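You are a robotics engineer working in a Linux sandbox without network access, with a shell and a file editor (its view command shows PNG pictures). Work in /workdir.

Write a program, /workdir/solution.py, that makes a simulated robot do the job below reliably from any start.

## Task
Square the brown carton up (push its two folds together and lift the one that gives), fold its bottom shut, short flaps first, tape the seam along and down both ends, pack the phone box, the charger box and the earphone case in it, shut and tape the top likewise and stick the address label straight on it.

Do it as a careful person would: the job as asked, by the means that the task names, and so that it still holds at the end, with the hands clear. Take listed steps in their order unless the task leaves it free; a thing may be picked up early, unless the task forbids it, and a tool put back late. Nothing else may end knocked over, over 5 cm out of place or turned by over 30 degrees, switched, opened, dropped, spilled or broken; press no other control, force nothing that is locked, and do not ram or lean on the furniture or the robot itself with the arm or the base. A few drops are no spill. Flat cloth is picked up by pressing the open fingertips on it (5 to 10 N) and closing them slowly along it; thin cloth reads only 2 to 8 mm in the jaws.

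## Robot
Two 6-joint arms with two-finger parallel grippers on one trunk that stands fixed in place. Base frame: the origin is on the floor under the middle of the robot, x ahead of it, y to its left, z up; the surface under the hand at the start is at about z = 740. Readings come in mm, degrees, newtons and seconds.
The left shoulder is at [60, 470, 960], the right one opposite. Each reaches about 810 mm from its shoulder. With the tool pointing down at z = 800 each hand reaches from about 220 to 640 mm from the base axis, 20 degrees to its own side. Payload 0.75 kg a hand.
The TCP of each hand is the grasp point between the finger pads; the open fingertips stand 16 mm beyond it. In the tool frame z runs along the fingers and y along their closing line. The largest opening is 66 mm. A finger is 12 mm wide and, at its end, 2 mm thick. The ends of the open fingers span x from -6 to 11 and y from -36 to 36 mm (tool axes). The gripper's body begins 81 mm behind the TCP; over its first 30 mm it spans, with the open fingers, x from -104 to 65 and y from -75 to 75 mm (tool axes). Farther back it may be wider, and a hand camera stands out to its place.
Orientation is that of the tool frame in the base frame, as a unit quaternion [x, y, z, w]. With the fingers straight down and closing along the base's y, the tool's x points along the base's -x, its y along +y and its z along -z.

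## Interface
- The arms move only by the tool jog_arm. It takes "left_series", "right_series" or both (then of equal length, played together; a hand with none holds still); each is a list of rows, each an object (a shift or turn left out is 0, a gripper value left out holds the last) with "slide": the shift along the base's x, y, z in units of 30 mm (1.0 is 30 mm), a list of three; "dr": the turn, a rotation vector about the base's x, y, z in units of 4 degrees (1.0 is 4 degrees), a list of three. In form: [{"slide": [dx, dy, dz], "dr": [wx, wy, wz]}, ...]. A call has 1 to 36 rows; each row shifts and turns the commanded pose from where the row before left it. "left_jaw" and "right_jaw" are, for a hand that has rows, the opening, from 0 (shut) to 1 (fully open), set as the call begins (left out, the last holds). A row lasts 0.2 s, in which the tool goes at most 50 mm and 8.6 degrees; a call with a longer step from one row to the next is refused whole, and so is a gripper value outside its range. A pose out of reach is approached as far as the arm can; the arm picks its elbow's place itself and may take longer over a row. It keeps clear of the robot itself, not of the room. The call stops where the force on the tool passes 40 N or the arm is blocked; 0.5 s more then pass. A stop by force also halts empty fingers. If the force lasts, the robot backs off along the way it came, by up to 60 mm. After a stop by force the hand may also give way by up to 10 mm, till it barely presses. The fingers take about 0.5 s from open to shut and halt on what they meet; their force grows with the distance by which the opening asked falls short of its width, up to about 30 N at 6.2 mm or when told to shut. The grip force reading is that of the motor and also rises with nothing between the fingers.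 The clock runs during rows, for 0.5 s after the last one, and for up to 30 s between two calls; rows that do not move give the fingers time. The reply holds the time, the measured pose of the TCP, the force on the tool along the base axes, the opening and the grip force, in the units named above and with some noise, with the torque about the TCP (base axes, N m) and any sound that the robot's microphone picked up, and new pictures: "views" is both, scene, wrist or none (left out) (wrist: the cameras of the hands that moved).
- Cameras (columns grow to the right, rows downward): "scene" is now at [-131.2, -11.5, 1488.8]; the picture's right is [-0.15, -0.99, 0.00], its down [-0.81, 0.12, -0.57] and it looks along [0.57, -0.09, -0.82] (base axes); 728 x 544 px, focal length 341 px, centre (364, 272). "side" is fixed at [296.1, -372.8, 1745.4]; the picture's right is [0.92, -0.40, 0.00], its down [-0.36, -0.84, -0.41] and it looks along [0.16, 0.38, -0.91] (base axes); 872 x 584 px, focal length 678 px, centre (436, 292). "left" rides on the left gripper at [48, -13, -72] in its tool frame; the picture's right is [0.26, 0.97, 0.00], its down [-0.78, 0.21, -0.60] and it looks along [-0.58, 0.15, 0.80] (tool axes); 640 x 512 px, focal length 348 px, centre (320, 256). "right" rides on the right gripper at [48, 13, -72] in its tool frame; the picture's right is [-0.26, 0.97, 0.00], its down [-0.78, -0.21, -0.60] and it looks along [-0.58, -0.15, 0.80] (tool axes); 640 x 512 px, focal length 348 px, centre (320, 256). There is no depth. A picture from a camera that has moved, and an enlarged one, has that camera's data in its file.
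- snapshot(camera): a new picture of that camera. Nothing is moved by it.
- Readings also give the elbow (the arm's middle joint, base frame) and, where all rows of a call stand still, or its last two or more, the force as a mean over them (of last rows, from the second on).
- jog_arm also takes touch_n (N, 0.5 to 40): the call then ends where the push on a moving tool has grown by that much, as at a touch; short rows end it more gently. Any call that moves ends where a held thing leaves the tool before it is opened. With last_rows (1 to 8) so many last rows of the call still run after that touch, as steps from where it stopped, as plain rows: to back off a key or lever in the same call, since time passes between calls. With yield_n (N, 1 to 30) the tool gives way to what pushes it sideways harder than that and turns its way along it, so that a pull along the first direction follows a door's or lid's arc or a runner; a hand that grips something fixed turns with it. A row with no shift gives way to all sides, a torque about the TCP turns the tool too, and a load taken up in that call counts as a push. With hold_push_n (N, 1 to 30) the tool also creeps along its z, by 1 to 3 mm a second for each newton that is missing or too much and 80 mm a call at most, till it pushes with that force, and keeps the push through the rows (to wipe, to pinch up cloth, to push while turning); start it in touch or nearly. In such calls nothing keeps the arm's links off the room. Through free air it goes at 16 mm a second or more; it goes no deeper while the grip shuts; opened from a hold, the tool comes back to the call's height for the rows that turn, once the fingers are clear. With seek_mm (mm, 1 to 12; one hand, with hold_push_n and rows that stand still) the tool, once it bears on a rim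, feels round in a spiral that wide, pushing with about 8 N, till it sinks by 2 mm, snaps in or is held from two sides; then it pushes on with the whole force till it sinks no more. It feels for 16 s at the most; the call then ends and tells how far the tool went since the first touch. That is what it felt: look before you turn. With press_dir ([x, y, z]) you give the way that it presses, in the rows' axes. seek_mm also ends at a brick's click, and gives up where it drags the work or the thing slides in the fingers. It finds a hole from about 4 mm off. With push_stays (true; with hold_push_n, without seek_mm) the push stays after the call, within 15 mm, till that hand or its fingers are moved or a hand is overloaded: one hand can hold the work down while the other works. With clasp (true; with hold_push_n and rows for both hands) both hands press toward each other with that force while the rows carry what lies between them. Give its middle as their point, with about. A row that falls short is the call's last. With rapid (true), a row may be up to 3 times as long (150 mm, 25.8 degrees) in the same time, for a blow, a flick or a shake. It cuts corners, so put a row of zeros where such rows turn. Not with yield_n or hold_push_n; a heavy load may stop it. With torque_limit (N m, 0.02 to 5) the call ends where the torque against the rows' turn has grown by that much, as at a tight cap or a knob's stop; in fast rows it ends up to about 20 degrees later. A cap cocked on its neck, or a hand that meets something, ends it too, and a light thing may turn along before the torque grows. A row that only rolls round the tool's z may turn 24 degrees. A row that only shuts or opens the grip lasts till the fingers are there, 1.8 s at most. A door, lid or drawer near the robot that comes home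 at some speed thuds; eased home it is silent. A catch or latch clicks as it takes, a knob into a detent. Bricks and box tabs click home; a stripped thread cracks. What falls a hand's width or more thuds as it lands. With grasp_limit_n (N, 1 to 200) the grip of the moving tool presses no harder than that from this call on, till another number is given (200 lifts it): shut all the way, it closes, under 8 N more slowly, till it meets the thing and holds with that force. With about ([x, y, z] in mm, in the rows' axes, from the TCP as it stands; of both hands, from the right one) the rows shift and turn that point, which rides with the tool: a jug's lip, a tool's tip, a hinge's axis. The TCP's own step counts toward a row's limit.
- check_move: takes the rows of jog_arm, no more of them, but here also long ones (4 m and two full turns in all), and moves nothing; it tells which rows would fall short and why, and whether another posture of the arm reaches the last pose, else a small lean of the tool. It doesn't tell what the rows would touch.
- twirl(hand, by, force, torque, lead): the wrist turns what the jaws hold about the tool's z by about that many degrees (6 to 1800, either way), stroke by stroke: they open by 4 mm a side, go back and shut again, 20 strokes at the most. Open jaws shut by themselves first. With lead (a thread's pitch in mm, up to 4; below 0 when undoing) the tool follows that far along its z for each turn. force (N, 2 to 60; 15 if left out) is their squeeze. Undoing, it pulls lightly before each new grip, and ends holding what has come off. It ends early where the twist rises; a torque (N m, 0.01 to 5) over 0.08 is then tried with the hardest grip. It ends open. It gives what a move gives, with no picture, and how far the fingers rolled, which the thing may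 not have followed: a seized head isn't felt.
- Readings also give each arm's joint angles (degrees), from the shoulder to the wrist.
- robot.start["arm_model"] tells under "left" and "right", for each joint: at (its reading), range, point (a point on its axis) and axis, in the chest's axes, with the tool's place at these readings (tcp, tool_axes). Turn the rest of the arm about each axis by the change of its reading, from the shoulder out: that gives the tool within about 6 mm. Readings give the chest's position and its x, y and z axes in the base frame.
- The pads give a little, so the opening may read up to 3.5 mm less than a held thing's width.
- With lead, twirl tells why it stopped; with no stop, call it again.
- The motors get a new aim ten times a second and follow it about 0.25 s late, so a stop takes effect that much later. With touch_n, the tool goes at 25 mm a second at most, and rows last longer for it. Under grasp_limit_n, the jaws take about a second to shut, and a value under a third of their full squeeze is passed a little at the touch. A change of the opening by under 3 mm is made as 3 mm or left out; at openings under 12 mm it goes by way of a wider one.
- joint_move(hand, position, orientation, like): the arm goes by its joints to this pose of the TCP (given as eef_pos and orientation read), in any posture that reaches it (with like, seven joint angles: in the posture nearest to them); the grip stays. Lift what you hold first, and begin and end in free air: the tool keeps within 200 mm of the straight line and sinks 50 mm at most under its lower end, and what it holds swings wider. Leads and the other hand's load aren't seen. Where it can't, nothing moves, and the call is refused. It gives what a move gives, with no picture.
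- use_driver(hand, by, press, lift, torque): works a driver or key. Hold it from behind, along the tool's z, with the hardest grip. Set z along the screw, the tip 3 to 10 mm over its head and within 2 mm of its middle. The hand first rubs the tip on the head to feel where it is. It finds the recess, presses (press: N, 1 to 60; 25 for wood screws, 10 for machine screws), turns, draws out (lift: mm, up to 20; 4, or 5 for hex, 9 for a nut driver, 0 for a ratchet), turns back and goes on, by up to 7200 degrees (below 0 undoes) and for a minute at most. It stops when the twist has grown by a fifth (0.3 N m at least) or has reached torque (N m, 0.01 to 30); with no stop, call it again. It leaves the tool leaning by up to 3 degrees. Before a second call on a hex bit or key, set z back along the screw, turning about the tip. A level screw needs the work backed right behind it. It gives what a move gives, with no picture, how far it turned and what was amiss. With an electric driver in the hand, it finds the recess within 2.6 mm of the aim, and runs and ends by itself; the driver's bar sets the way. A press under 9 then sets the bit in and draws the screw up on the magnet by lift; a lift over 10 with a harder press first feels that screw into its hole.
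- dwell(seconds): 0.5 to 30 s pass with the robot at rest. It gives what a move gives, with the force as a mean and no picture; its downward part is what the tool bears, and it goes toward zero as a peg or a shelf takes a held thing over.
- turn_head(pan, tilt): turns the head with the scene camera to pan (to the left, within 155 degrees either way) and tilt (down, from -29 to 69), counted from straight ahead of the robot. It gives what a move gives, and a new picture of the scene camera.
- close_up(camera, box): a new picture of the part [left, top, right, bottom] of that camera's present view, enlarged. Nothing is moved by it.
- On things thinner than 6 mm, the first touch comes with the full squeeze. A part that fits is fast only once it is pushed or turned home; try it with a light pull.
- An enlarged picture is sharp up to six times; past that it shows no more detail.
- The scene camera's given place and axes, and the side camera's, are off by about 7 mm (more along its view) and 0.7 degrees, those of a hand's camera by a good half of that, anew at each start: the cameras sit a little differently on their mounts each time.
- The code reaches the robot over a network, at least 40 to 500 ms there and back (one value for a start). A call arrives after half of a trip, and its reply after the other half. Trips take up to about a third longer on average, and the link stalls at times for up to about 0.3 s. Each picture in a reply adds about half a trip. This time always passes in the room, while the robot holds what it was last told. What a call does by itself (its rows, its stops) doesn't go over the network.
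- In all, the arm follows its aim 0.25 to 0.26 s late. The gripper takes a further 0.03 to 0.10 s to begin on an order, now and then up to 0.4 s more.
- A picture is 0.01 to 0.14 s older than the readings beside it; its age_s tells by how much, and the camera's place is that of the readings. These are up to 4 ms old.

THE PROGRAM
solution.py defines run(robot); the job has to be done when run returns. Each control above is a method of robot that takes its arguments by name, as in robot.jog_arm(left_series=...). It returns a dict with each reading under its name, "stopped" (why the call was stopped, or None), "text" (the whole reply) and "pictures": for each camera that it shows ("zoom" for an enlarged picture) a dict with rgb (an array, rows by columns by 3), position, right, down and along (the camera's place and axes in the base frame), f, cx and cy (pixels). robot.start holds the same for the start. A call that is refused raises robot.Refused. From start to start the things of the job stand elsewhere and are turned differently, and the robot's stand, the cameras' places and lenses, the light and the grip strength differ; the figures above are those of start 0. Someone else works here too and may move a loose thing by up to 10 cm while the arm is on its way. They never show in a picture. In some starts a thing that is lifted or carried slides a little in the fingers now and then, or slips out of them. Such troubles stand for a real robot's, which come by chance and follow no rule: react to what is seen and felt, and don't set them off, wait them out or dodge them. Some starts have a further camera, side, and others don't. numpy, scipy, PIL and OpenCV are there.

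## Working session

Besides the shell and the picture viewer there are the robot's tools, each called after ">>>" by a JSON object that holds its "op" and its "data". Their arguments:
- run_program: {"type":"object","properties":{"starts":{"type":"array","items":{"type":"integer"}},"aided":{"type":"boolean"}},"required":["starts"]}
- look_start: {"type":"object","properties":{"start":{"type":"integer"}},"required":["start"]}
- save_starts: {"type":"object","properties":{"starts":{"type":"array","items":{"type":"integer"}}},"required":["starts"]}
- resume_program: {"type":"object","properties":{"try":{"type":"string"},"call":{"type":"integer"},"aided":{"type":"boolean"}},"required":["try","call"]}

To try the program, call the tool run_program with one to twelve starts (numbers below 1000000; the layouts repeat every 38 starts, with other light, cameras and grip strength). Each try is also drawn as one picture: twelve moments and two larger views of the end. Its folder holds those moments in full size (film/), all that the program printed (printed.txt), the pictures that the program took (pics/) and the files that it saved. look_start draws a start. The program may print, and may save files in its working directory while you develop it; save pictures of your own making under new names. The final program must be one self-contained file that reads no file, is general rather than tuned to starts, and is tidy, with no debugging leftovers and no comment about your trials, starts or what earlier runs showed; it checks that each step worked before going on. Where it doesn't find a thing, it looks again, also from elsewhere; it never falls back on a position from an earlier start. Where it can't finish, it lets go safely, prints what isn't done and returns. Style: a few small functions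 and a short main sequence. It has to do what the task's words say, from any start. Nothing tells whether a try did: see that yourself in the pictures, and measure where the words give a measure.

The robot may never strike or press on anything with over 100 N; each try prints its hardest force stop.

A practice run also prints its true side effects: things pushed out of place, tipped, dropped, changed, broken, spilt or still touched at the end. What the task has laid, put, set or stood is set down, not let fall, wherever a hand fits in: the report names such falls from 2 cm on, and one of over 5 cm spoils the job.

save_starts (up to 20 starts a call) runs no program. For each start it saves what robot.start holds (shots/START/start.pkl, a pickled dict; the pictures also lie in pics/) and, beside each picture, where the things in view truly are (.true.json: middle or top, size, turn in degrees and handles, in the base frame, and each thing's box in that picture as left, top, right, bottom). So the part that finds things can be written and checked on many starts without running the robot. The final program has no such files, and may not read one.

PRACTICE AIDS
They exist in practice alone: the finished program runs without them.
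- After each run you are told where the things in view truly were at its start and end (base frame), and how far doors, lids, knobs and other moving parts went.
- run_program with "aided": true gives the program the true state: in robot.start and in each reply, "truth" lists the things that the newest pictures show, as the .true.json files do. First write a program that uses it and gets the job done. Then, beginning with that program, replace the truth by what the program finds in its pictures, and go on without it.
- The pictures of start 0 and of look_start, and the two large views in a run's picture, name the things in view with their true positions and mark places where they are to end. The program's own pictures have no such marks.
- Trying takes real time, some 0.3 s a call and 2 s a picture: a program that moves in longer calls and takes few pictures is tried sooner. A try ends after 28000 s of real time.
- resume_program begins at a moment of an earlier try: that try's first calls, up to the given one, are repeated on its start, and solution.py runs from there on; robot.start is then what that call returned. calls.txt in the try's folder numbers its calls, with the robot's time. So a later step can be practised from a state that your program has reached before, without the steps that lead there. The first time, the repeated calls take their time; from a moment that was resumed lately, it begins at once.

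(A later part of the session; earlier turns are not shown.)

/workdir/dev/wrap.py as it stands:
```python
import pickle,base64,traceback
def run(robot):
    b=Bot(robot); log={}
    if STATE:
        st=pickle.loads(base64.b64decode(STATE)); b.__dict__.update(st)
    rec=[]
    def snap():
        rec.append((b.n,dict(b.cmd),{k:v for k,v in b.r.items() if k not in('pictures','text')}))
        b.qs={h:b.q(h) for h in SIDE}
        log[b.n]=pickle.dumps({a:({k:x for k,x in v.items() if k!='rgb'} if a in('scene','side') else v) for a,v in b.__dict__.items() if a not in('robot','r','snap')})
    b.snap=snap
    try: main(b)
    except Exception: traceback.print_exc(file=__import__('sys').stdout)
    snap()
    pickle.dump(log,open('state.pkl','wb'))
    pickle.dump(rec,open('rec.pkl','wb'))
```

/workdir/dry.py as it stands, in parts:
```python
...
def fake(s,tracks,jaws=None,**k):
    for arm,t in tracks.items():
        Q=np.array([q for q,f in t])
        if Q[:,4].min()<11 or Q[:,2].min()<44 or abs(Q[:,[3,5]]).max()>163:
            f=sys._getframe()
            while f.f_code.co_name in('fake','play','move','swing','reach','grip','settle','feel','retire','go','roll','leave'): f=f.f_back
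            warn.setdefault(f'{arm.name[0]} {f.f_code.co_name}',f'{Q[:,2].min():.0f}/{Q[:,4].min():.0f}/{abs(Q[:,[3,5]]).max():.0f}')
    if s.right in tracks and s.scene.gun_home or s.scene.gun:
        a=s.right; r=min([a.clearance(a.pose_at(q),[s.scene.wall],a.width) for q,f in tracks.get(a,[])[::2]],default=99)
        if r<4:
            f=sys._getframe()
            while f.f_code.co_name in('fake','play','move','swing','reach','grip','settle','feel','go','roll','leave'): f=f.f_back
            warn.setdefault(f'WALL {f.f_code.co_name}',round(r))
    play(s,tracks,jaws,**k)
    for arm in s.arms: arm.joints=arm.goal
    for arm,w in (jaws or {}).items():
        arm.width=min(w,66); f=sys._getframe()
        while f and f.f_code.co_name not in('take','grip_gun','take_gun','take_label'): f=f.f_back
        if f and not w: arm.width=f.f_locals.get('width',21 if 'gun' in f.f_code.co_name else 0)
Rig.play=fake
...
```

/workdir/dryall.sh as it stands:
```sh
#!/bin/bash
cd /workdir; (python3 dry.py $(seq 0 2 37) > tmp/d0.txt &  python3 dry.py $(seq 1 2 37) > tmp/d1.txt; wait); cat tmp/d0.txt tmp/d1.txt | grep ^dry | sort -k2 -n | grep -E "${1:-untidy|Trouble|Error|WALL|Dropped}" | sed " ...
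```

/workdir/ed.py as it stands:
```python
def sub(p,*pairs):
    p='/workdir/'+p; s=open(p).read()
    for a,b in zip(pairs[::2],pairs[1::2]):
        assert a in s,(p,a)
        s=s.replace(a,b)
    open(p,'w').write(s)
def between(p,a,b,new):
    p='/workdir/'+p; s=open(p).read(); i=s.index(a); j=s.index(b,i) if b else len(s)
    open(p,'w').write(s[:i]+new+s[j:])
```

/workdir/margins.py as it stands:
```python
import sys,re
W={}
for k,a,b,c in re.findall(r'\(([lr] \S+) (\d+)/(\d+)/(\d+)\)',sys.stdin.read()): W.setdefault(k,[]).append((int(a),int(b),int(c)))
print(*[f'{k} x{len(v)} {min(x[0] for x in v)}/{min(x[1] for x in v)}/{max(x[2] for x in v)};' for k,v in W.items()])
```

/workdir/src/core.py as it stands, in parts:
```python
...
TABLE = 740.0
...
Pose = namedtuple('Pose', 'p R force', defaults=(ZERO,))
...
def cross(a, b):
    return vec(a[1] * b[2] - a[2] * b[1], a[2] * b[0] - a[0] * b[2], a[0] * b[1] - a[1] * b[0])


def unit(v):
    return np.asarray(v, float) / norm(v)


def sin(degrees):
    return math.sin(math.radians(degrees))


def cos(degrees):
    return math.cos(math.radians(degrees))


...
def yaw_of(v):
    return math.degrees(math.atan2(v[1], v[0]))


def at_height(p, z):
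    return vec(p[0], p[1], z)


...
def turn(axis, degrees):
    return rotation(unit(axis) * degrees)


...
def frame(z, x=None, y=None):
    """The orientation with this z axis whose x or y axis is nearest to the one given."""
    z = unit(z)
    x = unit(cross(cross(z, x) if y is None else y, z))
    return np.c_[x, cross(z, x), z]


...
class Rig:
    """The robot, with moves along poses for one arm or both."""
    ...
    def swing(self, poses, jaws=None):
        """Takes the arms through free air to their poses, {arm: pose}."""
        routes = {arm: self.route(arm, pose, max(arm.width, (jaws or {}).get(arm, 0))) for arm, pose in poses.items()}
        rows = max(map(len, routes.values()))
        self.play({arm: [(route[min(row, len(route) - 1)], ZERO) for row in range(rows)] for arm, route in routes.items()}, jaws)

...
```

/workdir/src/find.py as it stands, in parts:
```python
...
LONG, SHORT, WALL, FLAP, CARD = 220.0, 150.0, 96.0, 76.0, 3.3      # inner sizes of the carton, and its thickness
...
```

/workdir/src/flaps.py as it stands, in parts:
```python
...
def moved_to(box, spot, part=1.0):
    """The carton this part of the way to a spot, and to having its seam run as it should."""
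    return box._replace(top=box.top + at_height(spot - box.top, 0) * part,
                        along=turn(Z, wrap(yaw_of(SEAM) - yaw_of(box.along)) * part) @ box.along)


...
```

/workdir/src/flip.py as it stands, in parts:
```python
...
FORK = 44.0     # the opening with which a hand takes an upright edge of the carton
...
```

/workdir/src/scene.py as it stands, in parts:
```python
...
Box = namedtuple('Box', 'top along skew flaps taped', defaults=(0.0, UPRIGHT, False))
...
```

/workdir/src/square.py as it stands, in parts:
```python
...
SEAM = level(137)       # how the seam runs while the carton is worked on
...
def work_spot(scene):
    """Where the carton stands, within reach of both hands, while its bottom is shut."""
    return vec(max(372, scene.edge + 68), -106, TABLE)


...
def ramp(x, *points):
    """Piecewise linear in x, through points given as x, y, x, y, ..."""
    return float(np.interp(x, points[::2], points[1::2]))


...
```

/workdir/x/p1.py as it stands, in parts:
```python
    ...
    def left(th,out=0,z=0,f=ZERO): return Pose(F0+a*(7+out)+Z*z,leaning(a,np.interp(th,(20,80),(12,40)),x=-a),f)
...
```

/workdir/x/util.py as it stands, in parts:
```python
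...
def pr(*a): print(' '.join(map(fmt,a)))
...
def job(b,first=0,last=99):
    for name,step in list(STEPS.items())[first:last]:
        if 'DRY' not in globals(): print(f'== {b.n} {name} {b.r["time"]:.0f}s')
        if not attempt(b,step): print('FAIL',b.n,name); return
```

```bash
cd /workdir && sed -n 60,140p x/util.py && cat x/wrap.py x/m1.py x/dbg.py mk.py
```

```text
    if 'DRY' not in globals(): pr(' ',b.n,'inside',k,v.shot.camera.name,c*1000); keep(b,'in',[v],args=(b.scene.box,))
def packed(v):
    s=v.shot; return dict(s.picture,rgb=cv2.imencode('.png',v.rgb)[1],cam=s.camera.name,joints=s.joints,width=s.width,limbs=s.limbs)
def keep(b,tag,views,**k):
    if 'DRY' not in globals(): pickle.dump(dict(k,views=[packed(v) for v in views],T=dict(b.T),gauge=b.gauge,errors={c.name:c.errors for c in(b.head,b.left.camera,b.right.camera)}),open(f'v{b.n:03d}_{tag}.pkl','wb'))
def hook(f):
    name=f.__name__[1:]; old=globals()[name]; globals()[name]=lambda *a,**k:f(old,*a,**k)
if 'DRY' not in globals():
    @hook
    def _refine(old,views,*a,**k):
        m=old(views,*a,**k); b=DEV[0]
        if b.last is None or b.last[0] is not views or m.score>b.last[1].score or len(m.values)==8: b.last=views,m
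        return m
    @hook
    def _match_gun(old,views,gun):
        m=old(views,gun); b=DEV[0]; e=[]
        if b.T:
            f=slipped(gun,m.values); g=true_gun(b,f.R); c,t,_=true_box(b); R=turn(Z,wrap(yaw_of(b.scene.box.along)-yaw_of(t))); g=Pose(at_height(b.scene.box.top,TABLE)+R@(g.p-b.gauge-c),R@g.R); e=['e',g.R.T@(f.p-g.p)]
            keep(b,'gun',views,args=(gun,g,0))
        pr(b.n,'gun',m.values,m.score*100,*e); return m
    def thing_err(b,k):
        s=b.scene; t=s.label if k=='label' else s.goods.get(k) or Thing(s.gun.p-s.gun.R@vec(141.5,-50.5,0),s.gun.R[:,0],0)
        if TN.get(k,k) not in b.T: return ''
        g=true_thing(b.T,k); e=at_height(t.centre-g.centre,0)
        if k=='phone box' and not b.gauge.any(): b.gauge=e; pr('gauge',e)
        return np.r_[(e-b.gauge)[:2],wrap(yaw_of(t.along)-yaw_of(g.along),180)]
    @hook
    def _find(old,b,k,near=None):
        try: old(b,k,near)
        except Trouble: keep(b,k[:4],b.last[0]); raise
        e=thing_err(b,k); vs,m=b.last
        if len(e) and abs(e).max()>4 or len(vs)>1 or m.score<SURE[k]+.06: pr(b.n,'find',k,e,m.score*100,len(vs)); keep(b,k[:4],vs)
    @hook
    def _confirm(old,b,arm,k,*a):
        r=old(b,arm,k,*a); pr(b.n,'confirm',k[:4],arm.name[0],r,thing_err(b,k),b.last[1].score*100); keep(b,'c'+k[:4],b.last[0],args=a); return r
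    @hook
    def _find_fallen_gun(old,b):
        try: g=old(b)
        finally: keep(b,'fallen',b.last[0],args=(b.scene.carton,))
        t=b.T.get('blue tape gun'); pr(b.n,'fallen',g.p+g.R@GUN_HANDLE,yaw_of(g.R[:,0]),g.R[2,2],*([tv(t['handles'][0]),t['yaw'],t['tilt']] if t else [])); return g
    @hook
    def _find_loose_carton(old,b):
        try: old(b)
        finally: keep(b,'loose',b.last[0])
        pr(b.n,'loose',b.scene.box or b.scene.tube)
    @hook
    def _tape_marks(old,view,*a): keep(DEV[0],'tape',[view],args=a); return old(view,*a)
    @hook
    def _find_flat(old,b):
        old(b); f=b.scene.carton; pr(b.n,'flat',f.centre[:2],yaw_of(f.along),b.last[1].score*100,*(['e',(f.centre-true_flat(b)[0]-b.gauge)[:2],wrap(yaw_of(f.along)-yaw_of(true_flat(b)[1]))] if b.T else [])); return f
    @hook
    def _find_tube(old,b):
        t=b.scene.tube
        try: old(b); r=b.scene.tube
        finally: keep(b,'tube',b.last[0],args=(t,))
        c=b.T.get('brown carton'); pr(b.n,'tube',r[0][:2],yaw_of(r[1]),r[2],b.last[1].score*100,*(['true',b.T['left wall']['now']] if c else [])); return r
    @hook
    def _match_box(old,views,box,*a,**k):
        m=old(views,box,*a,**k); b=DEV[0]; v=m.values; keep(b,'box',views,args=(box,*a)); e=[]
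        if b.T: c,t,w=true_box(b); e=['e',(v[:2]-(c+b.gauge)[:2]),wrap(v[2]-yaw_of(t)),'th',b.T['left wall']['now'],v[4:]-true_flaps(b)]
        pr(b.n,'box',v[:2],v[2],v[3],v[4:],m.score*100,*e); return m
def steps_of(b,*fs):
    for f in fs:
        if 'DRY' not in globals(): print(f'== {b.n} {f.__name__} {b.r["time"]:.0f}s')
        f(b)
def dev_trouble(b,e):
    if 'DRY' in globals(): raise e
    print('RETRY',b.n,str(e)[:60],where(e)); b.show('at')
def job(b,first=0,last=99):
    for name,step in list(STEPS.items())[first:last]:
        if 'DRY' not in globals(): print(f'== {b.n} {name} {b.r["time"]:.0f}s')
        if not attempt(b,step): print('FAIL',b.n,name); return
np.set_printoptions(precision=1,suppress=True,linewidth=220)
class DevRig(Rig):
    def __init__(s,robot):
        s.T={}; s.n=0; s.log={}; s.rec=[]; s.dev={}; s.gauge=ZERO; s.last=None
        Rig.__init__(s,robot)
    def read(s,r):
        if 'left_width' in r: s.r={k:v for k,v in r.items() if k not in('pictures','truth')}
        for t in r.get('truth') or []: s.T[t['name'].replace('brown carton ','')]=t
        for l in r['text'].split('\n'):
            if l.startswith('heard'): s.dev.setdefault('news',[]).append(l[7:])
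            if l.startswith('heard') and 'rip' not in l or 'out of reach' in l: print('TEXT',s.n,l[:200])
        if r.get('stopped'): print('STOP',s.n,r['stopped'][:110])
        return Rig.read(s,r)
    def snap(s):
        f=io.BytesIO(); Pk(f).dump({a:v for a,v in s.__dict__.items() if a not in('robot','log','rec','last')}); s.log[s.n]=f.getvalue()
    def call(s,c,**k):
        if c!='jog_arm': s.snap()
        s.n+=1; r=Rig.call(s,c,**k)
        s.rec.append((s.n,[(a.goal,a.joints,a.aim,a.force,a.way,a.leads) for a in s.arms]))
        return r
    def play(s,*a,**k):
        s.snap(); Rig.play(s,*a,**k)
    def F(s,a): return vec(*s.r[a.name+'_wrist_force'])
    def show(s,tag='',*arms):
        if 'DRY' not in globals(): pr(' ',s.n,tag,*[x for a in arms or s.arms for x in(a.name[0],a.pose.p,'lag',a.lag(),s.F(a),a.width)])
    def zoom(s,P,h): 
        if 'DRY' not in globals(): look_at(s,s.head,P,h)
class Pk(pickle.Pickler):
    def persistent_id(s,o): return o.shape if isinstance(o,np.ndarray) and o.ndim==3 and o.size>1e5 else None
class Unp(pickle.Unpickler):
    def persistent_load(s,shape): return np.broadcast_to(np.uint8(0),shape)
    def find_class(s,m,n): return globals()[n] if m.split('.')[0] not in('numpy','builtins','collections','copyreg') else super().find_class(m,n)
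def run(robot):
    import types
    sys.modules.setdefault(Arm.__module__,types.ModuleType(Arm.__module__))
    for k,v in list(globals().items()):
        if isinstance(v,type) and v.__module__==Arm.__module__: setattr(sys.modules[Arm.__module__],k,v)
    b=DevRig(robot); DEV[:]=[b]
    if STATE:
        b.__dict__.update(Unp(io.BytesIO(base64.b64decode(STATE))).load())
        for k,v in Scene().__dict__.items(): b.scene.__dict__.setdefault(k,v)
        if b.scene.gun_home is b.scene.gun: b.scene.gun_home=None
    out=sys.stdout
    if 'DRY' not in globals(): sys.stdout=open('log.txt','w',buffering=1)
    try: main(b)
    except Exception as e:
        if 'DRY' in globals(): raise
        print('FAIL',b.n,repr(e)[:120],where(e)); b.show('end')
    sys.stdout=out
    if 'DRY' not in globals():
        b.snap(); pickle.dump(b.log,open('state.pkl','wb')); pickle.dump(b.rec,open('rec.pkl','wb'))
        L=open('log.txt').read().split('\n'); print('\n'.join(L[-30:] if STATE else [l for l in L if l.startswith(('FAIL','STOP','RETRY'))]+L[-3:]))
def where(e): return ' < '.join(f'{f.name}:{f.lineno}' for f in traceback.extract_tb(e.__traceback__)[:0:-1] if f.name not in('<lambda>','play','call','steps_of','main'))
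def main(b): job(b)
@hook
def _spread_long_flaps(old,b): print('spread',list(b.scene.goods)); old(b)
@hook
def _turn_over(old,b): print('turn',list(b.scene.goods)); old(b)
@hook
def _take(old,b,k,g): print('take',k); return old(b,k,g)
def main(b): job(b)
#!/usr/bin/env python3
# mk.py [run:call] experiment.py : all of src/ + x/util.py + experiment + harness
import sys,pickle,base64,glob,py_compile,os
os.chdir('/workdir'); a=sys.argv[1:]; st=''
if ':' in a[0]:
    r,c=a.pop(0).split(':'); r,_,s=r.partition('_'); d=glob.glob(f'runs/{int(r):03d}_start{s or "*"}')[0]
    log=pickle.load(open(d+'/state.pkl','rb')); c=int(c) if c else max(log)
    st=base64.b64encode(log[c]).decode(); print(d,c)
src=[f'src/{n}.py' for n in open('src/ORDER').read().split()]
open('solution.py','w').write(''.join(open(f).read()+'\n' for f in src+['x/util.py']+a)+f'STATE={st!r}\n'+open('x/wrap.py').read())
py_compile.compile('solution.py',doraise=True)
os.system('python3 dry.py')
```

```bash
cd /workdir && cat src/scene.py src/job.py
```

```text
# ---------------------------------------------------------------- where things are

# A standing carton: the middle of its upper rim, at the height of the long flaps' hinges, the way of its seam,
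# how far it is off square, how far its upper flaps are folded in, from the side that the seam points to on, and whether tape holds them.
Box = namedtuple('Box', 'top along skew flaps taped', defaults=(0.0, UPRIGHT, False))
# A lying carton: the middle of its lower right edge, the way to its left fold, and how far it is open.
Tube = namedtuple('Tube', 'corner along opening')
LONG_SIDES, SHORT_SIDES = (90, 270), (0, 180)       # in degrees from the way of the seam
SIDES = LONG_SIDES + SHORT_SIDES
SURE = {'phone box': 0.33, 'charger box': 0.33, 'earphone case': 0.28, 'label': 0.33, 'tape gun': 0.3, 'held gun': 0.2,
        'fallen gun': 0.25, 'carton': 0.26}


def block_round(gun, margin=0):
    return Thing(at_height(gun.p + gun.R @ vec(-141, 51, 0), TABLE), gun.R[:, 0], (307 + 2 * margin, 125 + 2 * margin, 58))


def model_of(box):
    return BOTTOM_UP if box.top[2] > TABLE + WALL + FLAP / 2 else TOP_UP


def values_of(box):
    return vec(*box.top[:2], yaw_of(box.along), box.skew, *box.flaps)


class Scene:
    """Where the things of the job were last seen."""

    def __init__(self):
        self.edge = self.mat = self.carton = self.tube = self.box = self.gun = self.gun_home = self.label = None
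        self.goods, self.misses, self.side, self.back = {}, [], -600, 700

    @property
    def feeder(self):
        return [self.label, Thing(self.label.centre + 26 * self.label.along, self.label.along, (120, 122, 75))] if self.label else []

    @property
    def wall(self):
        return Thing(vec(0, self.side - 516, TABLE), X, (4000, 1000, 2000))

    @property
    def placard(self):
        return Thing(vec(self.back + 200, -260, TABLE), X, (400, 480, 100))

    def screens(self):
        """The blocks that may hide a thing on the table, or whose print may be taken for one."""
        blocks = [(self.placard.centre + 50 * Z, np.eye(3), np.divide(self.placard.size, 2))]
        return blocks + (model_of(self.box)(values_of(self.box), ZERO).blocks if self.box else [])

    def obstacles(self):
        return [thing for thing in (self.carton, self.gun and block_round(self.gun), *self.feeder, *self.goods.values()) if thing]

    def note(self, name, values):
        centre, along = vec(*values[:2], TABLE), level(values[2])
        if name == 'tape gun':
            self.gun = lying_gun(GUN_HUB, *values)
        elif name == 'label':
            self.label = Thing(centre, along, SIZES[name])
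        else:
            self.goods[name] = Thing(centre, along, SIZES[name])

    def note_tube(self, x, y, yaw, opening):
        along, overhang, height = level(yaw), SHORT * cos(opening), SHORT * sin(opening) + 2 * CARD
        self.box, self.tube = None, Tube(vec(x, y, TABLE) + along * (overhang - LONG / 2), along, opening)
        self.carton = Thing(vec(x, y, TABLE) + along * overhang / 2, along, (LONG + abs(overhang), WALL + 2 * FLAP, height))

    def note_box(self, box):
        rise, spread = FLAP * cos(min(map(abs, box.flaps))), -FLAP * sin(min(0, *box.flaps))
        self.box, self.carton = box, Thing(at_height(box.top, TABLE), box.along, (LONG + 8, SHORT + 8 + 2 * spread, box.top[2] - TABLE + rise + 2))


def make_sure(rig, name, point, radius, match_in):
    """Looks, if need be again and from elsewhere, till the views give a good match; gives its values."""
    for views in views_of(rig, point, radius):
        match = match_in(views)
        if match.score > SURE[name]:
            return match.values
    raise Trouble(f'the {name} is nowhere to be seen')


def find(rig, name, near=None):
    """Finds a good, the label or the tape gun: near a place, or else wherever such a thing may lie."""
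    def look_within(middle, reach):
        rig.scene.note(name, make_sure(rig, name, vec(*middle, TABLE + 30), max(reach) + 110,
                                       lambda views: search(views, KINDS[name], vec(*middle, 0), reach, swing, screens)))

    screens = rig.scene.screens() if name in STOWAGE else ()
    *area, swing = {'label': ((610, 110), (170, 200), 50), 'tape gun': ((520, -500), (170, 170), 50)}.get(name, ((450, 10), (220, 290), 90))
    if near is not None:
        with suppress(Trouble):
            return look_within(near[:2], (125, 125))
    look_within(*area)


def find_fallen_gun(rig):
    """Finds the tape gun where it belongs, or else by its handle, whichever way round and up it has come to lie."""
    def model(values, eye):
        return gun_at(lying_gun(GUN_HANDLE, *values), eye)

    def match_in(views):
        views = [view.without(rig.scene.carton) for view in views]
        x, y, yaw = search(views, HANDLE, middle, (230, 300), 90).values
        options = [(vec(x, y, yaw + about, upturned), 36, 8) for about, upturned in product((0, 180), (0, 1))] + [(at_home, 70, 35)]
        return max((locate(views, model, [guess], (reach, reach), swing, 5, 2, vec(10, 10, 5, 0.1)) for guess, reach, swing in options),
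                   key=lambda match: match.score)

    home, middle = rig.scene.gun_home, vec(460, -370, 0)
    at_home = vec(*(home.p + home.R @ GUN_HANDLE)[:2], yaw_of(home.R[:, 0]), 0)
    rig.scene.gun = lying_gun(GUN_HANDLE, *make_sure(rig, 'fallen gun', middle + TABLE * Z, 400, match_in))
    return rig.scene.gun


def confirm(rig, arm, name, centre, along):
    """Looks from a hand at a thing that it is about to take; tells whether it is still there, and notes where it is if that shows."""
    views, guess = [look(rig, arm.camera)], vec(*centre[:2], yaw_of(along))
    options = [(guess, 10, 8), (guess, 80, 0)] + [(guess + 90 * Z, 14, 8)] * (name == 'earphone case')
    values, score = max((locate(views, KINDS[name].model, [guess], (reach, reach), swing, 4) for guess, reach, swing in options),
                        key=lambda match: match.score)
    there = score > 0.7 * SURE[name] and norm(values[:2] - centre[:2]) < 22
    rig.scene.goods.pop(name, None)
    if there or score > SURE[name]:
        rig.scene.note(name, values)
    return there


def match_flat(views):
    values, score = locate(views, LYING, [vec(420, -240, 90)], (190, 210), 110, 10, 5)
    return Match(np.r_[values, 2], score)


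def roof_of(tube):
    """The middle of the lying carton's upper wall."""
    return tube.corner + tube.along * (LONG / 2 - SHORT * cos(tube.opening)) + Z * (SHORT * sin(tube.opening) + 1.5 * CARD)


def match_tube(views, tube, reach, swing):
    """The best match of the lying carton, however far it is open, within reach and swing of where it is expected."""
    spread = vec(10, 10, 5, 8)
    guesses = [vec(*roof_of(tube._replace(opening=opening))[:2], yaw_of(tube.along), opening) for opening in (2, 30, 55, 88)]
    values = locate(views, LYING, guesses, reach, swing, 8, 1, spread).values
    return refine(views, LYING, tune(views, LYING, values, 3, np.arange(2, 110, 3)), spread)


def find_flat(rig):
    rig.scene.note_tube(*make_sure(rig, 'carton', vec(430, -170, TABLE), 400, match_flat))


def find_tube(rig):
    tube = rig.scene.tube
    rig.scene.note_tube(*make_sure(rig, 'carton', tube.corner + 35 * tube.along + 60 * Z, 290, lambda views: match_tube(views, tube, (45, 70), 16)))


def match_box(views, box, reach, swing, sides=SIDES, skews=(-7, 0, 7)):
    """The best match of the standing carton, within reach and swing of where it is expected; the flaps on these sides may stand anyhow."""
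    model, spread = model_of(box), vec(10, 10, 5, 5, 8, 8, 8, 8)
    guesses = [values_of(box._replace(skew=box.skew + skew)) for skew in skews]
    values = locate(views, model, guesses, (reach, reach), swing, 7, 2, spread).values
    expected = refine(views, model, values, spread)
    values = tune(views, model, values, 3, values[3] + steps(9, 3))
    for side in sides:
        if side % 180 or min(values[5::2]) < 70:
            values = tune(views, model, values, 4 + side // 90, np.arange(-42, 91, 4) if side % 180 else np.arange(-10, 103, 4))
    return max(expected, refine(views, model, values, spread), key=lambda match: match.score)


def find_box(rig, box, *sides, reach=28, swing=12):
    """Finds the standing carton, which is expected as given, and how far the flaps on these sides are folded in."""
    def match_in(views):
        match = match_box(views, box, reach, swing, sides, (0,))
        for enough, wider in ((0.31, 35), (SURE['carton'], 90)):
            if match.score < enough:
                match = max(match, match_box(views, box, 120, wider, () if box.taped else SIDES), key=lambda match: match.score)
        return match

    x, y, yaw, skew, *flaps = make_sure(rig, 'carton', box.top - 20 * Z, 190 + reach, match_in)
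    rig.scene.note_box(Box(vec(x, y, box.top[2]), level(yaw), skew, tuple(flaps), box.taped))
    return rig.scene.box


def find_loose_carton(rig):
    """Finds the carton, whose flaps are still straight, whether it lies flat, lies open or stands."""
    def match_in(views):
        return max(match_flat(views), match_tube(views, Tube(middle - 35 * Y, Y, 2), (130, 150), 45), match_box(views, box, 130, 90, ()),
                   key=lambda match: match.score)

    middle = vec(410, -170, TABLE)
    box = Box(middle + vec(0, 50, FLAP + WALL), level(125))
    x, y, yaw, *more = make_sure(rig, 'carton', middle + 60 * Z, 400, match_in)
    if len(more) == 1:
        rig.scene.note_tube(x, y, yaw, *more)
    else:
        rig.scene.note_box(Box(vec(x, y, box.top[2]), level(yaw), more[0], tuple(more[1:])))


def survey(rig):
    rig.retire()
    rig.scene.edge, rig.scene.back, rig.scene.mat, rig.scene.side = bare_wood(look(rig, rig.head))
    for name in KINDS:
        find(rig, name)
    find_flat(rig)
# ---------------------------------------------------------------- the job

def let_go(rig):
    """Sets down what the hands still hold, and draws them back from what they touch."""
    for arm in rig.arms:
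        with suppress(Trouble):
            if arm.load:
                rig.feel({arm: -Z}, most=arm.pose.p[2] - TABLE)
        arm.release()
        with suppress(Trouble):
            rig.move({arm: arm.pose}, jaws={arm: max(30, arm.width + 12)}, rest=3, grasp_limit_n=200)
            if arm.pose.p[2] < TABLE + 260:
                rig.move({arm: [arm.raised(backed_off(arm.pose, 30), 20), arm.raised(backed_off(arm.pose, 60), 70)]}, speed=15)
    with suppress(Trouble):
        rig.retire()


def find_carton(rig):
    scene = rig.scene
    if scene.box:
        find_box(rig, scene.box._replace(taped=False), *SIDES)
    elif scene.carton:
        find_loose_carton(rig)
        for name in STOWAGE:
            find(rig, name, scene.goods[name].centre if name in scene.goods else None)


def look_again(rig):
    """Finds the carton after trouble, and brings the tape gun back if it was dropped."""
    find_carton(rig)
    if rig.scene.gun_home:
        bring_gun_home(rig)
        find_carton(rig)


def attempt(rig, step):
    """Tells whether a step worked; after trouble it is taken up again from what is then seen."""
    for retry in range(4):
        try:
            if retry:
                look_again(rig)
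            step(rig)
            return True
        except Trouble as trouble:
            print(f'Trouble: {trouble}'); dev_trouble(rig,trouble)
            let_go(rig)
    return False


STEPS = {
    'calibrate the arms': calibrate,
    'find the things': survey,
    'square the carton up': square_up,
    'shut and tape its bottom': lambda rig: seal(rig, fold_bottom),
    'turn it over': turn_over,
    **{f'pack the {name}': partial(pack_good, name=name) for name in STOWAGE},
    'shut and tape its top': lambda rig: seal(rig, fold_top),
    'stick the label on': stick_label,
}


def run(robot):
    rig = Rig(robot)
    for done, step in enumerate(STEPS.values()):
        if not attempt(rig, step):
            print('Not done: ' + ', '.join(list(STEPS)[done:]))
            return
    print('The carton is packed, taped and labelled.')
```

```bash
cd /workdir && sed -i "s/arm.width=f.f_locals.get('width',21 if 'gun' in f.f_code.co_name else 0)/arm.width=f.f_locals['grip'].good.size[1] if f.f_code.co_name=='take' else 21 if 'gun' in f.f_code.co_name else 0/" dry.py && ./mk.py x/m1.py && ./dryall.sh && FUZZ=1 ./dryall.sh
```

```text
dry 25 ok 401 (l views_of 41/95/15)
l views_of x38 41/95/15; l push_short_flaps x1 44/58/10;
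done
dry 30 Trouble('the earphone case cannot be picked up') pack_good:1535  240 (l views_of 41/95/15) (untidy [('earp', 'pack')])
l views_of x38 40/94/15; l turn_over x11 107/14/174; l bend_flap x2 109/9/73; l push_short_flaps x1 42/58/11; l stow x1 44/53/31;
done
```

```bash
cd /workdir && cat src/flip.py src/flaps.py
```

```text
# ---------------------------------------------------------------- turning over

FORK = 44.0     # the opening with which a hand takes an upright edge of the carton


def turn_over(rig):
    """Takes the carton by two opposite upright edges, rolls it over their diagonal and sets it down again."""
    box = rig.scene.box
    far = cross(box.along, Z)
    corner, bisector = box.along * (LONG / 2 + CARD) + far * (SHORT / 2 + CARD), unit(box.along + far)
    start, high, end = box.top[2] - 58, TABLE + 225, TABLE + 60

    def hands(height, part, force=0.0, out=0.0):
        R, pitch = turn(corner, -180 * part), ramp(part, 0, 28, 1, -35)
        return {arm: Pose(at_height(box.top, height) + R @ (corner - bisector * (FORK / 2 - out)) * arm.side,
                          R @ frame(-unit(corner) * arm.side * cos(pitch) - Z * sin(pitch), x=Z), -R @ unit(corner) * arm.side * force)
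                for arm in rig.arms}

    rig.swing(hands(start + 40, 0, out=60), jaws={arm: FORK for arm in rig.arms})
    rig.reach(hands(start, 0, out=15)); rig.show('near')
    rig.move(in_step([hands(start, 0), hands(start, 0, 7)]), speed=6, rest=2); fsee(rig,'clasp')
    rig.move(in_step([hands(high, part, 7) for part in np.linspace(0, 1, 13)] + [hands(end + 20, 1, 7)]), speed=12); fsee(rig,'low')
    rig.move(hands(end - 4, 1, 7), speed=6); fsee(rig,'down')
    rig.move(in_step([hands(end, 1), hands(end + 5, 1, out=45), hands(end + 120, 1, out=70)]), speed=12); fsee(rig,'free')
    box = Box(at_height(box.top, TABLE + CARD / 2 + WALL), turn(corner, 180) @ box.along)
    rig.scene.note_box(box)
    find_box(rig, box, reach=40, swing=16)
# ---------------------------------------------------------------- flaps

SPREAD = -30    # how the long flaps stand while the carton is packed


def hinge_of(box, side):
    """The middle of the hinge of the flap on one side (degrees from the seam), and the way that its wall faces."""
    square, skewed = turn(Z, side) @ box.along, turn(Z, side + box.skew) @ box.along
    if side % 180:
        return box.top + skewed * (SHORT + CARD) / 2, square
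    return box.top + square * (LONG + CARD) / 2 - 4 * Z, skewed


def with_flaps(box, angle, *sides):
    return box._replace(flaps=tuple(angle if 90 * i in sides else flap for i, flap in enumerate(box.flaps)))


def moved_to(box, spot, part=1.0):
    """The carton this part of the way to a spot, and to having its seam run as it should."""
    return box._replace(top=box.top + at_height(spot - box.top, 0) * part,
                        along=turn(Z, wrap(yaw_of(SEAM) - yaw_of(box.along)) * part) @ box.along)


def pinching(box, side, angle, radius, shift, R):
    """A hand round a flap that is folded in by angle; it is shifted along the hinge, and lies as R at the upright flap."""
    hinge, outward = hinge_of(box, side)
    tilt = turn(cross(outward, Z), angle)
    return Pose(hinge + shift + tilt @ Z * radius, tilt @ R)


def on_flap(box, side, angle, radius, R, gap=0.0, moment=0.0):
    """Fingertips on the outside of a flap that is folded in by angle, bearing on it with this moment."""
    hinge, outward = hinge_of(box, side)
    normal = Z * sin(angle) + outward * cos(angle)
    clear = CARD / 2 + 6 * abs(R[:, 0] @ normal) + gap
    return Pose(hinge + (Z * cos(angle) - outward * sin(angle)) * radius + normal * clear, R, -normal * moment / radius)


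def flap_grip(rig, box, side, angle, radius=44):
    """A hand round the flap on one side, as {arm: pose}."""
    arm, way, shift, lean = (rig.left, 0, 72, 38) if side % 180 else (rig.right, 90 + box.skew, -33, 25)
    toward = turn(Z, way) @ box.along
    return {arm: pinching(box, side, angle, radius, toward * shift, leaning(toward, lean, x=toward))}


def bend_flap(rig, box, goal, side, bend):
    """Pinches a flap, draws the carton to its goal, bends the flap in and lets it spring back.

    A fresh crease is so stiff that a push would only skew or shift the carton.
    """
    start = box.flaps[side // 90]
    (arm, above), = flap_grip(rig, box, side, start, 115).items()
    rig.swing({arm: above}, jaws={arm: 60})
    rig.reach(flap_grip(rig, box, side, start), speed=15)
    rig.grip(arm, 0)
    rig.move(in_step([flap_grip(rig, goal, side, angle) for angle in np.linspace(start, bend, 5)]), speed=12, rest=3); flaps(rig,'bent',arm.width)
    rig.move(flap_grip(rig, goal, side, bend / 2), speed=15)
    rig.grip(arm, 30)
    rig.move(in_step([flap_grip(rig, goal, side, bend / 2, 100), flap_grip(rig, goal, side, 15, 125)]))


def break_creases(rig, spot, *sides):
    """Bends these flaps in till they stay a little that way, and brings the carton to its spot."""
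    for side in sides:
        for _ in range(3):
            box, bend = rig.scene.box, 50 if side % 180 else 58
            if box.flaps[side // 90] > 13:
                break
            bend_flap(rig, box, moved_to(box, spot), side, bend)
            find_box(rig, with_flaps(moved_to(box, spot), bend / 2, side), side)
        else:
            raise Trouble('a flap does not bend')


def on_short_flap(box, arm, angle, radius, twist=0.0, **bearing):
    R = leaning(box.along * arm.side, ramp(angle, 60, 19 + 5 * arm.side, 135, 14, 160, 4), x=turn(Z, twist) @ box.along)
    return on_flap(box._replace(skew=0), 90 - 90 * arm.side, angle, radius, R, **bearing)


def push_short_flaps(rig, box, depths):
    """Folds both short flaps in at once with open fingers, then creases them to these angles, so that they stay down."""
    def hands(angle, radius, **bearing):
        return {arm: on_short_flap(box, arm, min(angle, depth), radius, **bearing) for arm, depth in zip(rig.arms, depths)}

    def creasing(angle, **bearing):
        return hands(angle, 32, twist=-28, **bearing)       # twisted, the hands fit between the long flaps

    rig.swing({arm: arm.raised(pose, 45) for arm, pose in hands(0, 55, gap=15).items()}, jaws={rig.left: 66, rig.right: 66})
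    rig.reach(hands(0, 55, gap=15))
    rig.move(in_step([hands(angle, 55, moment=3.2 * (angle - 15)) for angle in (15, 40, 65, 90)]), speed=12, rest=2); flaps(rig,'level')
    rig.move(in_step([hands(65, 55), hands(40, 55, gap=6)]), speed=15)
    rig.reach(creasing(40, gap=6), jaws={rig.left: 0, rig.right: 0}, rest=2)
    rig.move(in_step([creasing(angle, moment=min(3.2 * (angle - 40), 200)) for angle in (65, 90, 115, 135, max(depths))]), speed=12); flaps(rig,'deep')
    rig.wait(25)
    rig.move(in_step([creasing(135), creasing(110), creasing(70), creasing(45, gap=30)]), speed=15)


def fold_short_flaps(rig, spot, rests):
    """A crease springs back to six tenths of its deepest bend; the short flaps must rest low, or the long ones jam on them."""
    def lacking():
        return np.subtract(rests, rig.scene.box.flaps[::2])

    depths = np.divide(rests, 0.6) + 8
    for _ in range(4):
        if lacking().max() < 0:
            break
        break_creases(rig, spot, *SHORT_SIDES)
        push_short_flaps(rig, rig.scene.box, depths)
        find_box(rig, with_flaps(rig.scene.box._replace(skew=0), 92, *SHORT_SIDES), *SHORT_SIDES)
        depths = depths + np.clip(lacking() / 0.6 + 4, -10, 10)
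    if lacking().max() > 4:
        raise Trouble('the short flaps do not stay down')


def on_long_flap(box, arm, angle, gap=0.0, moment=0.0):
    """Shut fingers on the long flap of this hand."""
    toward = unit(cross(box.along, Z) + box.along) * arm.side
    radius = ramp(angle, 30, 52, 54, 63, 70, 63, 90, 54)
    return on_flap(box, 180 + 90 * arm.side, angle, radius, leaning(toward, 55, x=toward), gap, moment)


def push_long_flaps(rig, *arms):
    """Folds in the long flaps of these hands against the spring of their creases, and leaves the hands pressing on them."""
    box = rig.scene.box
    rests = {arm: box.flaps[2 + arm.side] for arm in arms}

    def hands(angle, gap=0.0):
        return {arm: on_long_flap(box, arm, angle, gap, np.clip(10 * (angle - rest), 0, 320)) for arm, rest in rests.items()}

    start = min(rests.values())
    rig.swing(hands(start - 25, 35), jaws={arm: 0 for arm in arms})
    rig.reach(hands(start - 15, 10)); flaps(rig,'before')
    for angles in np.array_split(np.linspace(start, 90, 10)[1:], 3): rig.move(in_step([hands(angle) for angle in angles]), speed=12); flaps(rig,angles[-1])
    rig.move({arm: arm.target._replace(force=-11 * Z) for arm in arms}, rest=2); flaps(rig,'pressed')
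    if max(abs(arm.lag()[2]) for arm in arms) > 14:
        raise Trouble('a long flap does not go down under the fingers')
    rig.wait(10)


def across_seam(box):
    """The left hand's open fingers on both long flaps."""
    return Pose(box.top + box.along * 58 + 6 * Z, leaning(box.along, 45, x=box.along))


def press_on(rig, pose, opening):
    """Takes the left hand off where it is, and holds the flaps down with it at this pose."""
    left = rig.left
    rig.move({left: [shifted(left.target, ZERO), shifted(left.target, 30 * Z)]}, speed=15)
    rig.swing({left: shifted(pose, 75 * Z)}, jaws={left: opening})
    rig.reach({left: shifted(pose, 60 * Z)})
    rig.move({left: [shifted(pose, ZERO, -4 * Z), shifted(pose, ZERO, -14 * Z)]}, speed=10)


def hold_shut(rig):
    """Lets the left hand take both long flaps over, which frees the right one."""
    (left, right), box = rig.arms, find_box(rig, rig.scene.box._replace(flaps=SHUT), *LONG_SIDES)
    if left.busy:
        rig.move({left: [on_long_flap(box, left, angle, gap) for angle, gap in ((70, 0), (50, 5), (55, 25))]}, speed=15)
    press_on(rig, across_seam(box), 66); flaps(rig,'across')
    if right.busy:
        rig.move({right: [on_long_flap(box, right, 90), on_long_flap(box, right, 70, 70)]})
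    if min(find_box(rig, box._replace(flaps=SHUT), *LONG_SIDES).flaps[1::2]) < 76:
        raise Trouble('the long flaps do not shut')


def fold_bottom(rig):
    spot = work_spot(rig.scene)
    fold_short_flaps(rig, spot, (91, 91))
    break_creases(rig, spot, 270, 90)
    push_long_flaps(rig, *rig.arms)


def on_end_wall(box, height, force=0.0):
    """The right hand's shut fingers across the end wall's edge, where their tips hold the short flap down."""
    near = cross(Z, box.along)
    toward = unit(0.4 * near - box.along)
    return Pose(hinge_of(box, 180)[0] + box.along * 26 + near * 22 + Z * (height - 4), leaning(toward, 52, x=toward), -force * Z)


def fold_top(rig):
    """The long flaps go in one by one: the goods leave the right short flap too high for them unless it is held down."""
    left, right = rig.arms
    fold_short_flaps(rig, work_spot(rig.scene), (91, 73))
    box = rig.scene.box
    rig.swing({right: on_end_wall(box, 70)}, jaws={right: 0})
    rig.reach({right: on_end_wall(box, 30)})
    rig.move({right: [on_end_wall(box, 0, 3), on_end_wall(box, 0, 12)]}, speed=10); flaps(rig,'held')
    break_creases(rig, box.top, 270)
    push_long_flaps(rig, left)
    rig.move({right: [on_end_wall(box, 0), on_end_wall(box, 90)]})
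    find_box(rig, with_flaps(rig.scene.box, 90, 270), *SIDES)
    push_long_flaps(rig, right)


def round_long_flap(box, arm, angle, radius=44, flip=1):
    """A hand round the middle of its long flap; flipped, the right one reaches it while the carton stands crosswise."""
    toward = box.along * arm.side
    return pinching(box, 180 + 90 * arm.side, angle, radius, toward * 25, leaning(toward, 25, x=box.along * flip))


def draw_to(rig, arm, box, spot, flip=1):
    """Pinches a long flap and draws the carton by it to a spot, with its seam running as it should."""
    angle = box.flaps[2 + arm.side]
    rig.swing({arm: round_long_flap(box, arm, angle, 115, flip)}, jaws={arm: 60})
    rig.reach({arm: round_long_flap(box, arm, angle, 44, flip)}, speed=15)
    rig.grip(arm, 0)
    rig.reach({arm: [round_long_flap(moved_to(box, spot, part), arm, angle, 44, flip) for part in np.linspace(0.1, 1, 10)]}, speed=12); flaps(rig,'drawn')


def spread_long_flaps(rig):
    """Draws the open carton to where it is packed and bends both long flaps out, to make room for a hand."""
    def hands(angle, radius=44):
        return {arm: round_long_flap(goal, arm, angle, radius) for arm in rig.arms}

    spot = packing_spot(rig.scene)
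    for _ in range(5):
        box, goal = rig.scene.box, moved_to(rig.scene.box, spot)
        if max(box.flaps[1::2]) < -15 and norm(box.top - goal.top) < 20 and box.along @ SEAM > cos(8):
            return
        if box.along @ SEAM < cos(35):
            draw_to(rig, rig.right, box, spot, -1)
            rig.grip(rig.right, 30)
            rig.move({rig.right: round_long_flap(goal, rig.right, box.flaps[1], 125, -1)})
            find_box(rig, goal)
            continue
        draw_to(rig, rig.right, box, spot)
        draw_to(rig, rig.left, goal, spot)
        rig.move({arm: [round_long_flap(goal, arm, angle) for angle in np.linspace(box.flaps[2 + arm.side], -62, 6)] for arm in rig.arms},
                 speed=12, rest=10); flaps(rig,'bent')
        rig.move(hands(SPREAD), speed=15)
        rig.move(hands(SPREAD), jaws={arm: 30 for arm in rig.arms}, rest=3)
        rig.move(in_step([hands(SPREAD, 100), hands(-15, 135)]))
        find_box(rig, with_flaps(goal, SPREAD, *LONG_SIDES), *LONG_SIDES)
    raise Trouble('the long flaps do not stay spread')
```

```bash
cd /workdir && cat > x/dbg.py <<'EOF'
@hook
def _turn_over(old,b):
    mv=b.move; Q={a:[] for a in b.arms}
    pl=b.play
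    def play(tr,*a,**k):
        for arm,t in tr.items(): Q[arm]+= [q-arm.offsets for q,f in t]
        return pl(tr,*a,**k)
    b.play=play
    old(b); del b.play
    for a in b.arms:
        q=np.array(Q[a]); pr(a.name,'min',q.min(0),'max',q.max(0))
    raise SystemExit
def main(b): job(b)
EOF
./mk.py x/dbg.py; for n in 3 6 30; do FUZZ=1 python3 dry.py $n; done
```

```text
dry 25 AttributeError("Can't get local object '_turn_over.<locals>.play'") snap:2497 < play:2504 < play:2474 < swing:353 < turn_over:2159 < _turn_over:2476 < attempt:2308 < job:2466 172
dry 3 AttributeError("Can't get local object '_turn_over.<locals>.play'") snap:2497 < play:2504 < play:2474 < swing:353 < turn_over:2159 < _turn_over:2476 < attempt:2308 < job:2466 185
dry 6 AttributeError("Can't get local object '_turn_over.<locals>.play'") snap:2497 < play:2504 < play:2474 < swing:353 < turn_over:2159 < _turn_over:2476 < attempt:2308 < job:2466 172
dry 30 AttributeError("Can't get local object '_turn_over.<locals>.play'") snap:2497 < play:2504 < play:2474 < swing:353 < turn_over:2159 < _turn_over:2476 < attempt:2308 < job:2466 170
```

```bash
cd /workdir && cat > x/dbg.py <<'EOF'
@hook
def _turn_over(old,b):
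    Q={a:[] for a in b.arms}
    pl=Rig.play
    def play(s,tr,*a,**k):
        for arm,t in tr.items(): Q[arm]+= [q for q,f in t]
        return pl(s,tr,*a,**k)
    Rig.play=play
    y=yaw_of(b.scene.box.along); p=b.scene.box.top
    old(b); Rig.play=pl
    for a in b.arms:
        q=np.array(Q[a]); pr(a.name,p,y,'min',q.min(0),'max',q.max(0))
    raise Exception
def main(b): job(b)
EOF
./mk.py x/dbg.py; FUZZ=1 python3 dry.py 3 6 30 12 | grep -v ^dry
```

```text
dry 25 Exception() _turn_over:2480 < attempt:2308 < job:2466 179
```

```bash
cd /workdir && sed -i "s/pr(a.name,p,y,'min',q.min(0),'max',q.max(0))/print(a.name,p,round(y),'min',q.min(0),'max',q.max(0))/" x/dbg.py && ./mk.py x/dbg.py; FUZZ=1 python3 dry.py 3 6 30 12 | grep -v ^dry
```

```text
left [ 372. -106.  912.] 137 min [  -9.6  -22.8  107.4    7.    23.3 -153. ] max [ 52.3  34.9 126.2 155.6  90.2  66. ]
right [ 372. -106.  912.] 137 min [ -11.8  -21.5   99.5    4.8   61.3 -142.6] max [ 11.7  34.4 119.   87.4  98.4  58.5]
dry 25 Exception() _turn_over:2480 < attempt:2308 < job:2466 179
left [ 372.2 -113.8  912. ] 136 min [  -9.6  -22.8  105.3    6.8   24.  -150.8] max [ 52.2  35.8 124.2 153.7  90.3  67.8]
right [ 372.2 -113.8  912. ] 136 min [ -11.9  -21.6  101.2    4.8   61.  -143.6] max [ 10.5  33.7 120.5  87.2  98.3  57.9]
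left [ 363.6 -104.1  912. ] 138 min [  -9.7  -23.1  109.4    6.8   21.8 -155.8] max [ 53.8  34.1 128.4 158.9  90.4  63.8]
right [ 363.6 -104.1  912. ] 138 min [ -11.7  -21.6  100.7    4.8   61.1 -143.3] max [ 12.3  33.9 120.1  87.3  98.3  58.1]
left [ 373.8 -112.8  912. ] 135 min [  -9.6  -22.8  104.7    6.7   25.2 -149.3] max [ 51.2  36.1 123.4 151.3  90.3  68.5]
right [ 373.8 -112.8  912. ] 135 min [ -11.8  -21.3  101.8    5.2   60.5 -143.7] max [ 10.7  33.5 121.1  87.9  97.8  58. ]
left [366.2 -99.6 912. ] 141 min [  -9.7  -23.3  111.7    6.9   17.6 -161.3] max [ 56.5  33.1 131.3 167.8  90.5  58.7]
right [366.2 -99.6 912. ] 141 min [ -11.6  -21.3   94.4    4.6   63.8 -140.8] max [ 12.9  36.3 114.5  85.2 100.8  58.9]
```

```bash
cd /workdir && cat > tmp/e.py <<'EOF'
from ed import *
between('src/flip.py','    box = rig.scene.box\n','    rig.swing(hands(start + 40','''    box, spot = rig.scene.box, work_spot(rig.scene)
    start, high, end = box.top[2] - 58, TABLE + 225, TABLE + 60

    def hands(height, part, force=0.0, out=0.0):
        carried = moved_to(box, spot, part)
        corner, bisector = corner_of(carried), unit(carried.along + cross(carried.along, Z))
        R, pitch = turn(corner, -180 * part), ramp(part, 0, 28, 1, -35)
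        return {arm: Pose(at_height(carried.top, height) + R @ (corner - bisector * (FORK / 2 - out)) * arm.side,
                          R @ frame(-unit(corner) * arm.side * cos(pitch) - Z * sin(pitch), x=Z), -R @ unit(corner) * arm.side * force)
                for arm in rig.arms}

''')
sub('src/flip.py','def turn_over(rig):','''def corner_of(box):
    """From the carton's middle to its upright edge on the left."""
    return box.along * (LONG / 2 + CARD) + cross(box.along, Z) * (SHORT / 2 + CARD)


def turn_over(rig):''',
'''    box = Box(at_height(box.top, TABLE + CARD / 2 + WALL), turn(corner, 180) @ box.along)
''','''    box = Box(at_height(spot, TABLE + CARD / 2 + WALL), turn(corner_of(moved_to(box, spot)), 180) @ SEAM)
''')
EOF
cat ed.py; PYTHONPATH=. python3 tmp/e.py; cat src/flip.py; grep -n "SEAM *=\|def work_spot\|def packing_spot" -A3 src/*.py
```

```text
def sub(p,*pairs):
    p='/workdir/'+p; s=open(p).read()
    for a,b in zip(pairs[::2],pairs[1::2]):
        assert a in s,(p,a)
        s=s.replace(a,b)
    open(p,'w').write(s)
def between(p,a,b,new):
    p='/workdir/'+p; s=open(p).read(); i=s.index(a); j=s.index(b,i) if b else len(s)
    open(p,'w').write(s[:i]+new+s[j:])
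# ---------------------------------------------------------------- turning over

FORK = 44.0     # the opening with which a hand takes an upright edge of the carton


def corner_of(box):
    """From the carton's middle to its upright edge on the left."""
    return box.along * (LONG / 2 + CARD) + cross(box.along, Z) * (SHORT / 2 + CARD)


def turn_over(rig):
    """Takes the carton by two opposite upright edges, rolls it over their diagonal and sets it down again."""
    box, spot = rig.scene.box, work_spot(rig.scene)
    start, high, end = box.top[2] - 58, TABLE + 225, TABLE + 60

    def hands(height, part, force=0.0, out=0.0):
        carried = moved_to(box, spot, part)
        corner, bisector = corner_of(carried), unit(carried.along + cross(carried.along, Z))
        R, pitch = turn(corner, -180 * part), ramp(part, 0, 28, 1, -35)
        return {arm: Pose(at_height(carried.top, height) + R @ (corner - bisector * (FORK / 2 - out)) * arm.side,
                          R @ frame(-unit(corner) * arm.side * cos(pitch) - Z * sin(pitch), x=Z), -R @ unit(corner) * arm.side * force)
                for arm in rig.arms}

    rig.swing(hands(start + 40, 0, out=60), jaws={arm: FORK for arm in rig.arms})
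    rig.reach(hands(start, 0, out=15)); rig.show('near')
    rig.move(in_step([hands(start, 0), hands(start, 0, 7)]), speed=6, rest=2); fsee(rig,'clasp')
    rig.move(in_step([hands(high, part, 7) for part in np.linspace(0, 1, 13)] + [hands(end + 20, 1, 7)]), speed=12); fsee(rig,'low')
    rig.move(hands(end - 4, 1, 7), speed=6); fsee(rig,'down')
    rig.move(in_step([hands(end, 1), hands(end + 5, 1, out=45), hands(end + 120, 1, out=70)]), speed=12); fsee(rig,'free')
    box = Box(at_height(spot, TABLE + CARD / 2 + WALL), turn(corner_of(moved_to(box, spot)), 180) @ SEAM)
    rig.scene.note_box(box)
    find_box(rig, box, reach=40, swing=16)
src/square.py:3:SEAM = level(137)       # how the seam runs while the carton is worked on
src/square.py-4-FLAT = 10               # up to this opening the carton counts as flat
src/square.py-5-
src/square.py-6-
src/square.py:7:def work_spot(scene):
src/square.py-8-    """Where the carton stands, within reach of both hands, while its bottom is shut."""
src/square.py-9-    return vec(max(372, scene.edge + 68), -106, TABLE)
src/square.py-10-
--
src/square.py:12:def packing_spot(scene):
src/square.py-13-    x = work_spot(scene)[0]
src/square.py-14-    return vec(x, -SHOULDER[1] - math.sqrt(638 ** 2 - (x - SHOULDER[0]) ** 2), TABLE)
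src/square.py-15-
```

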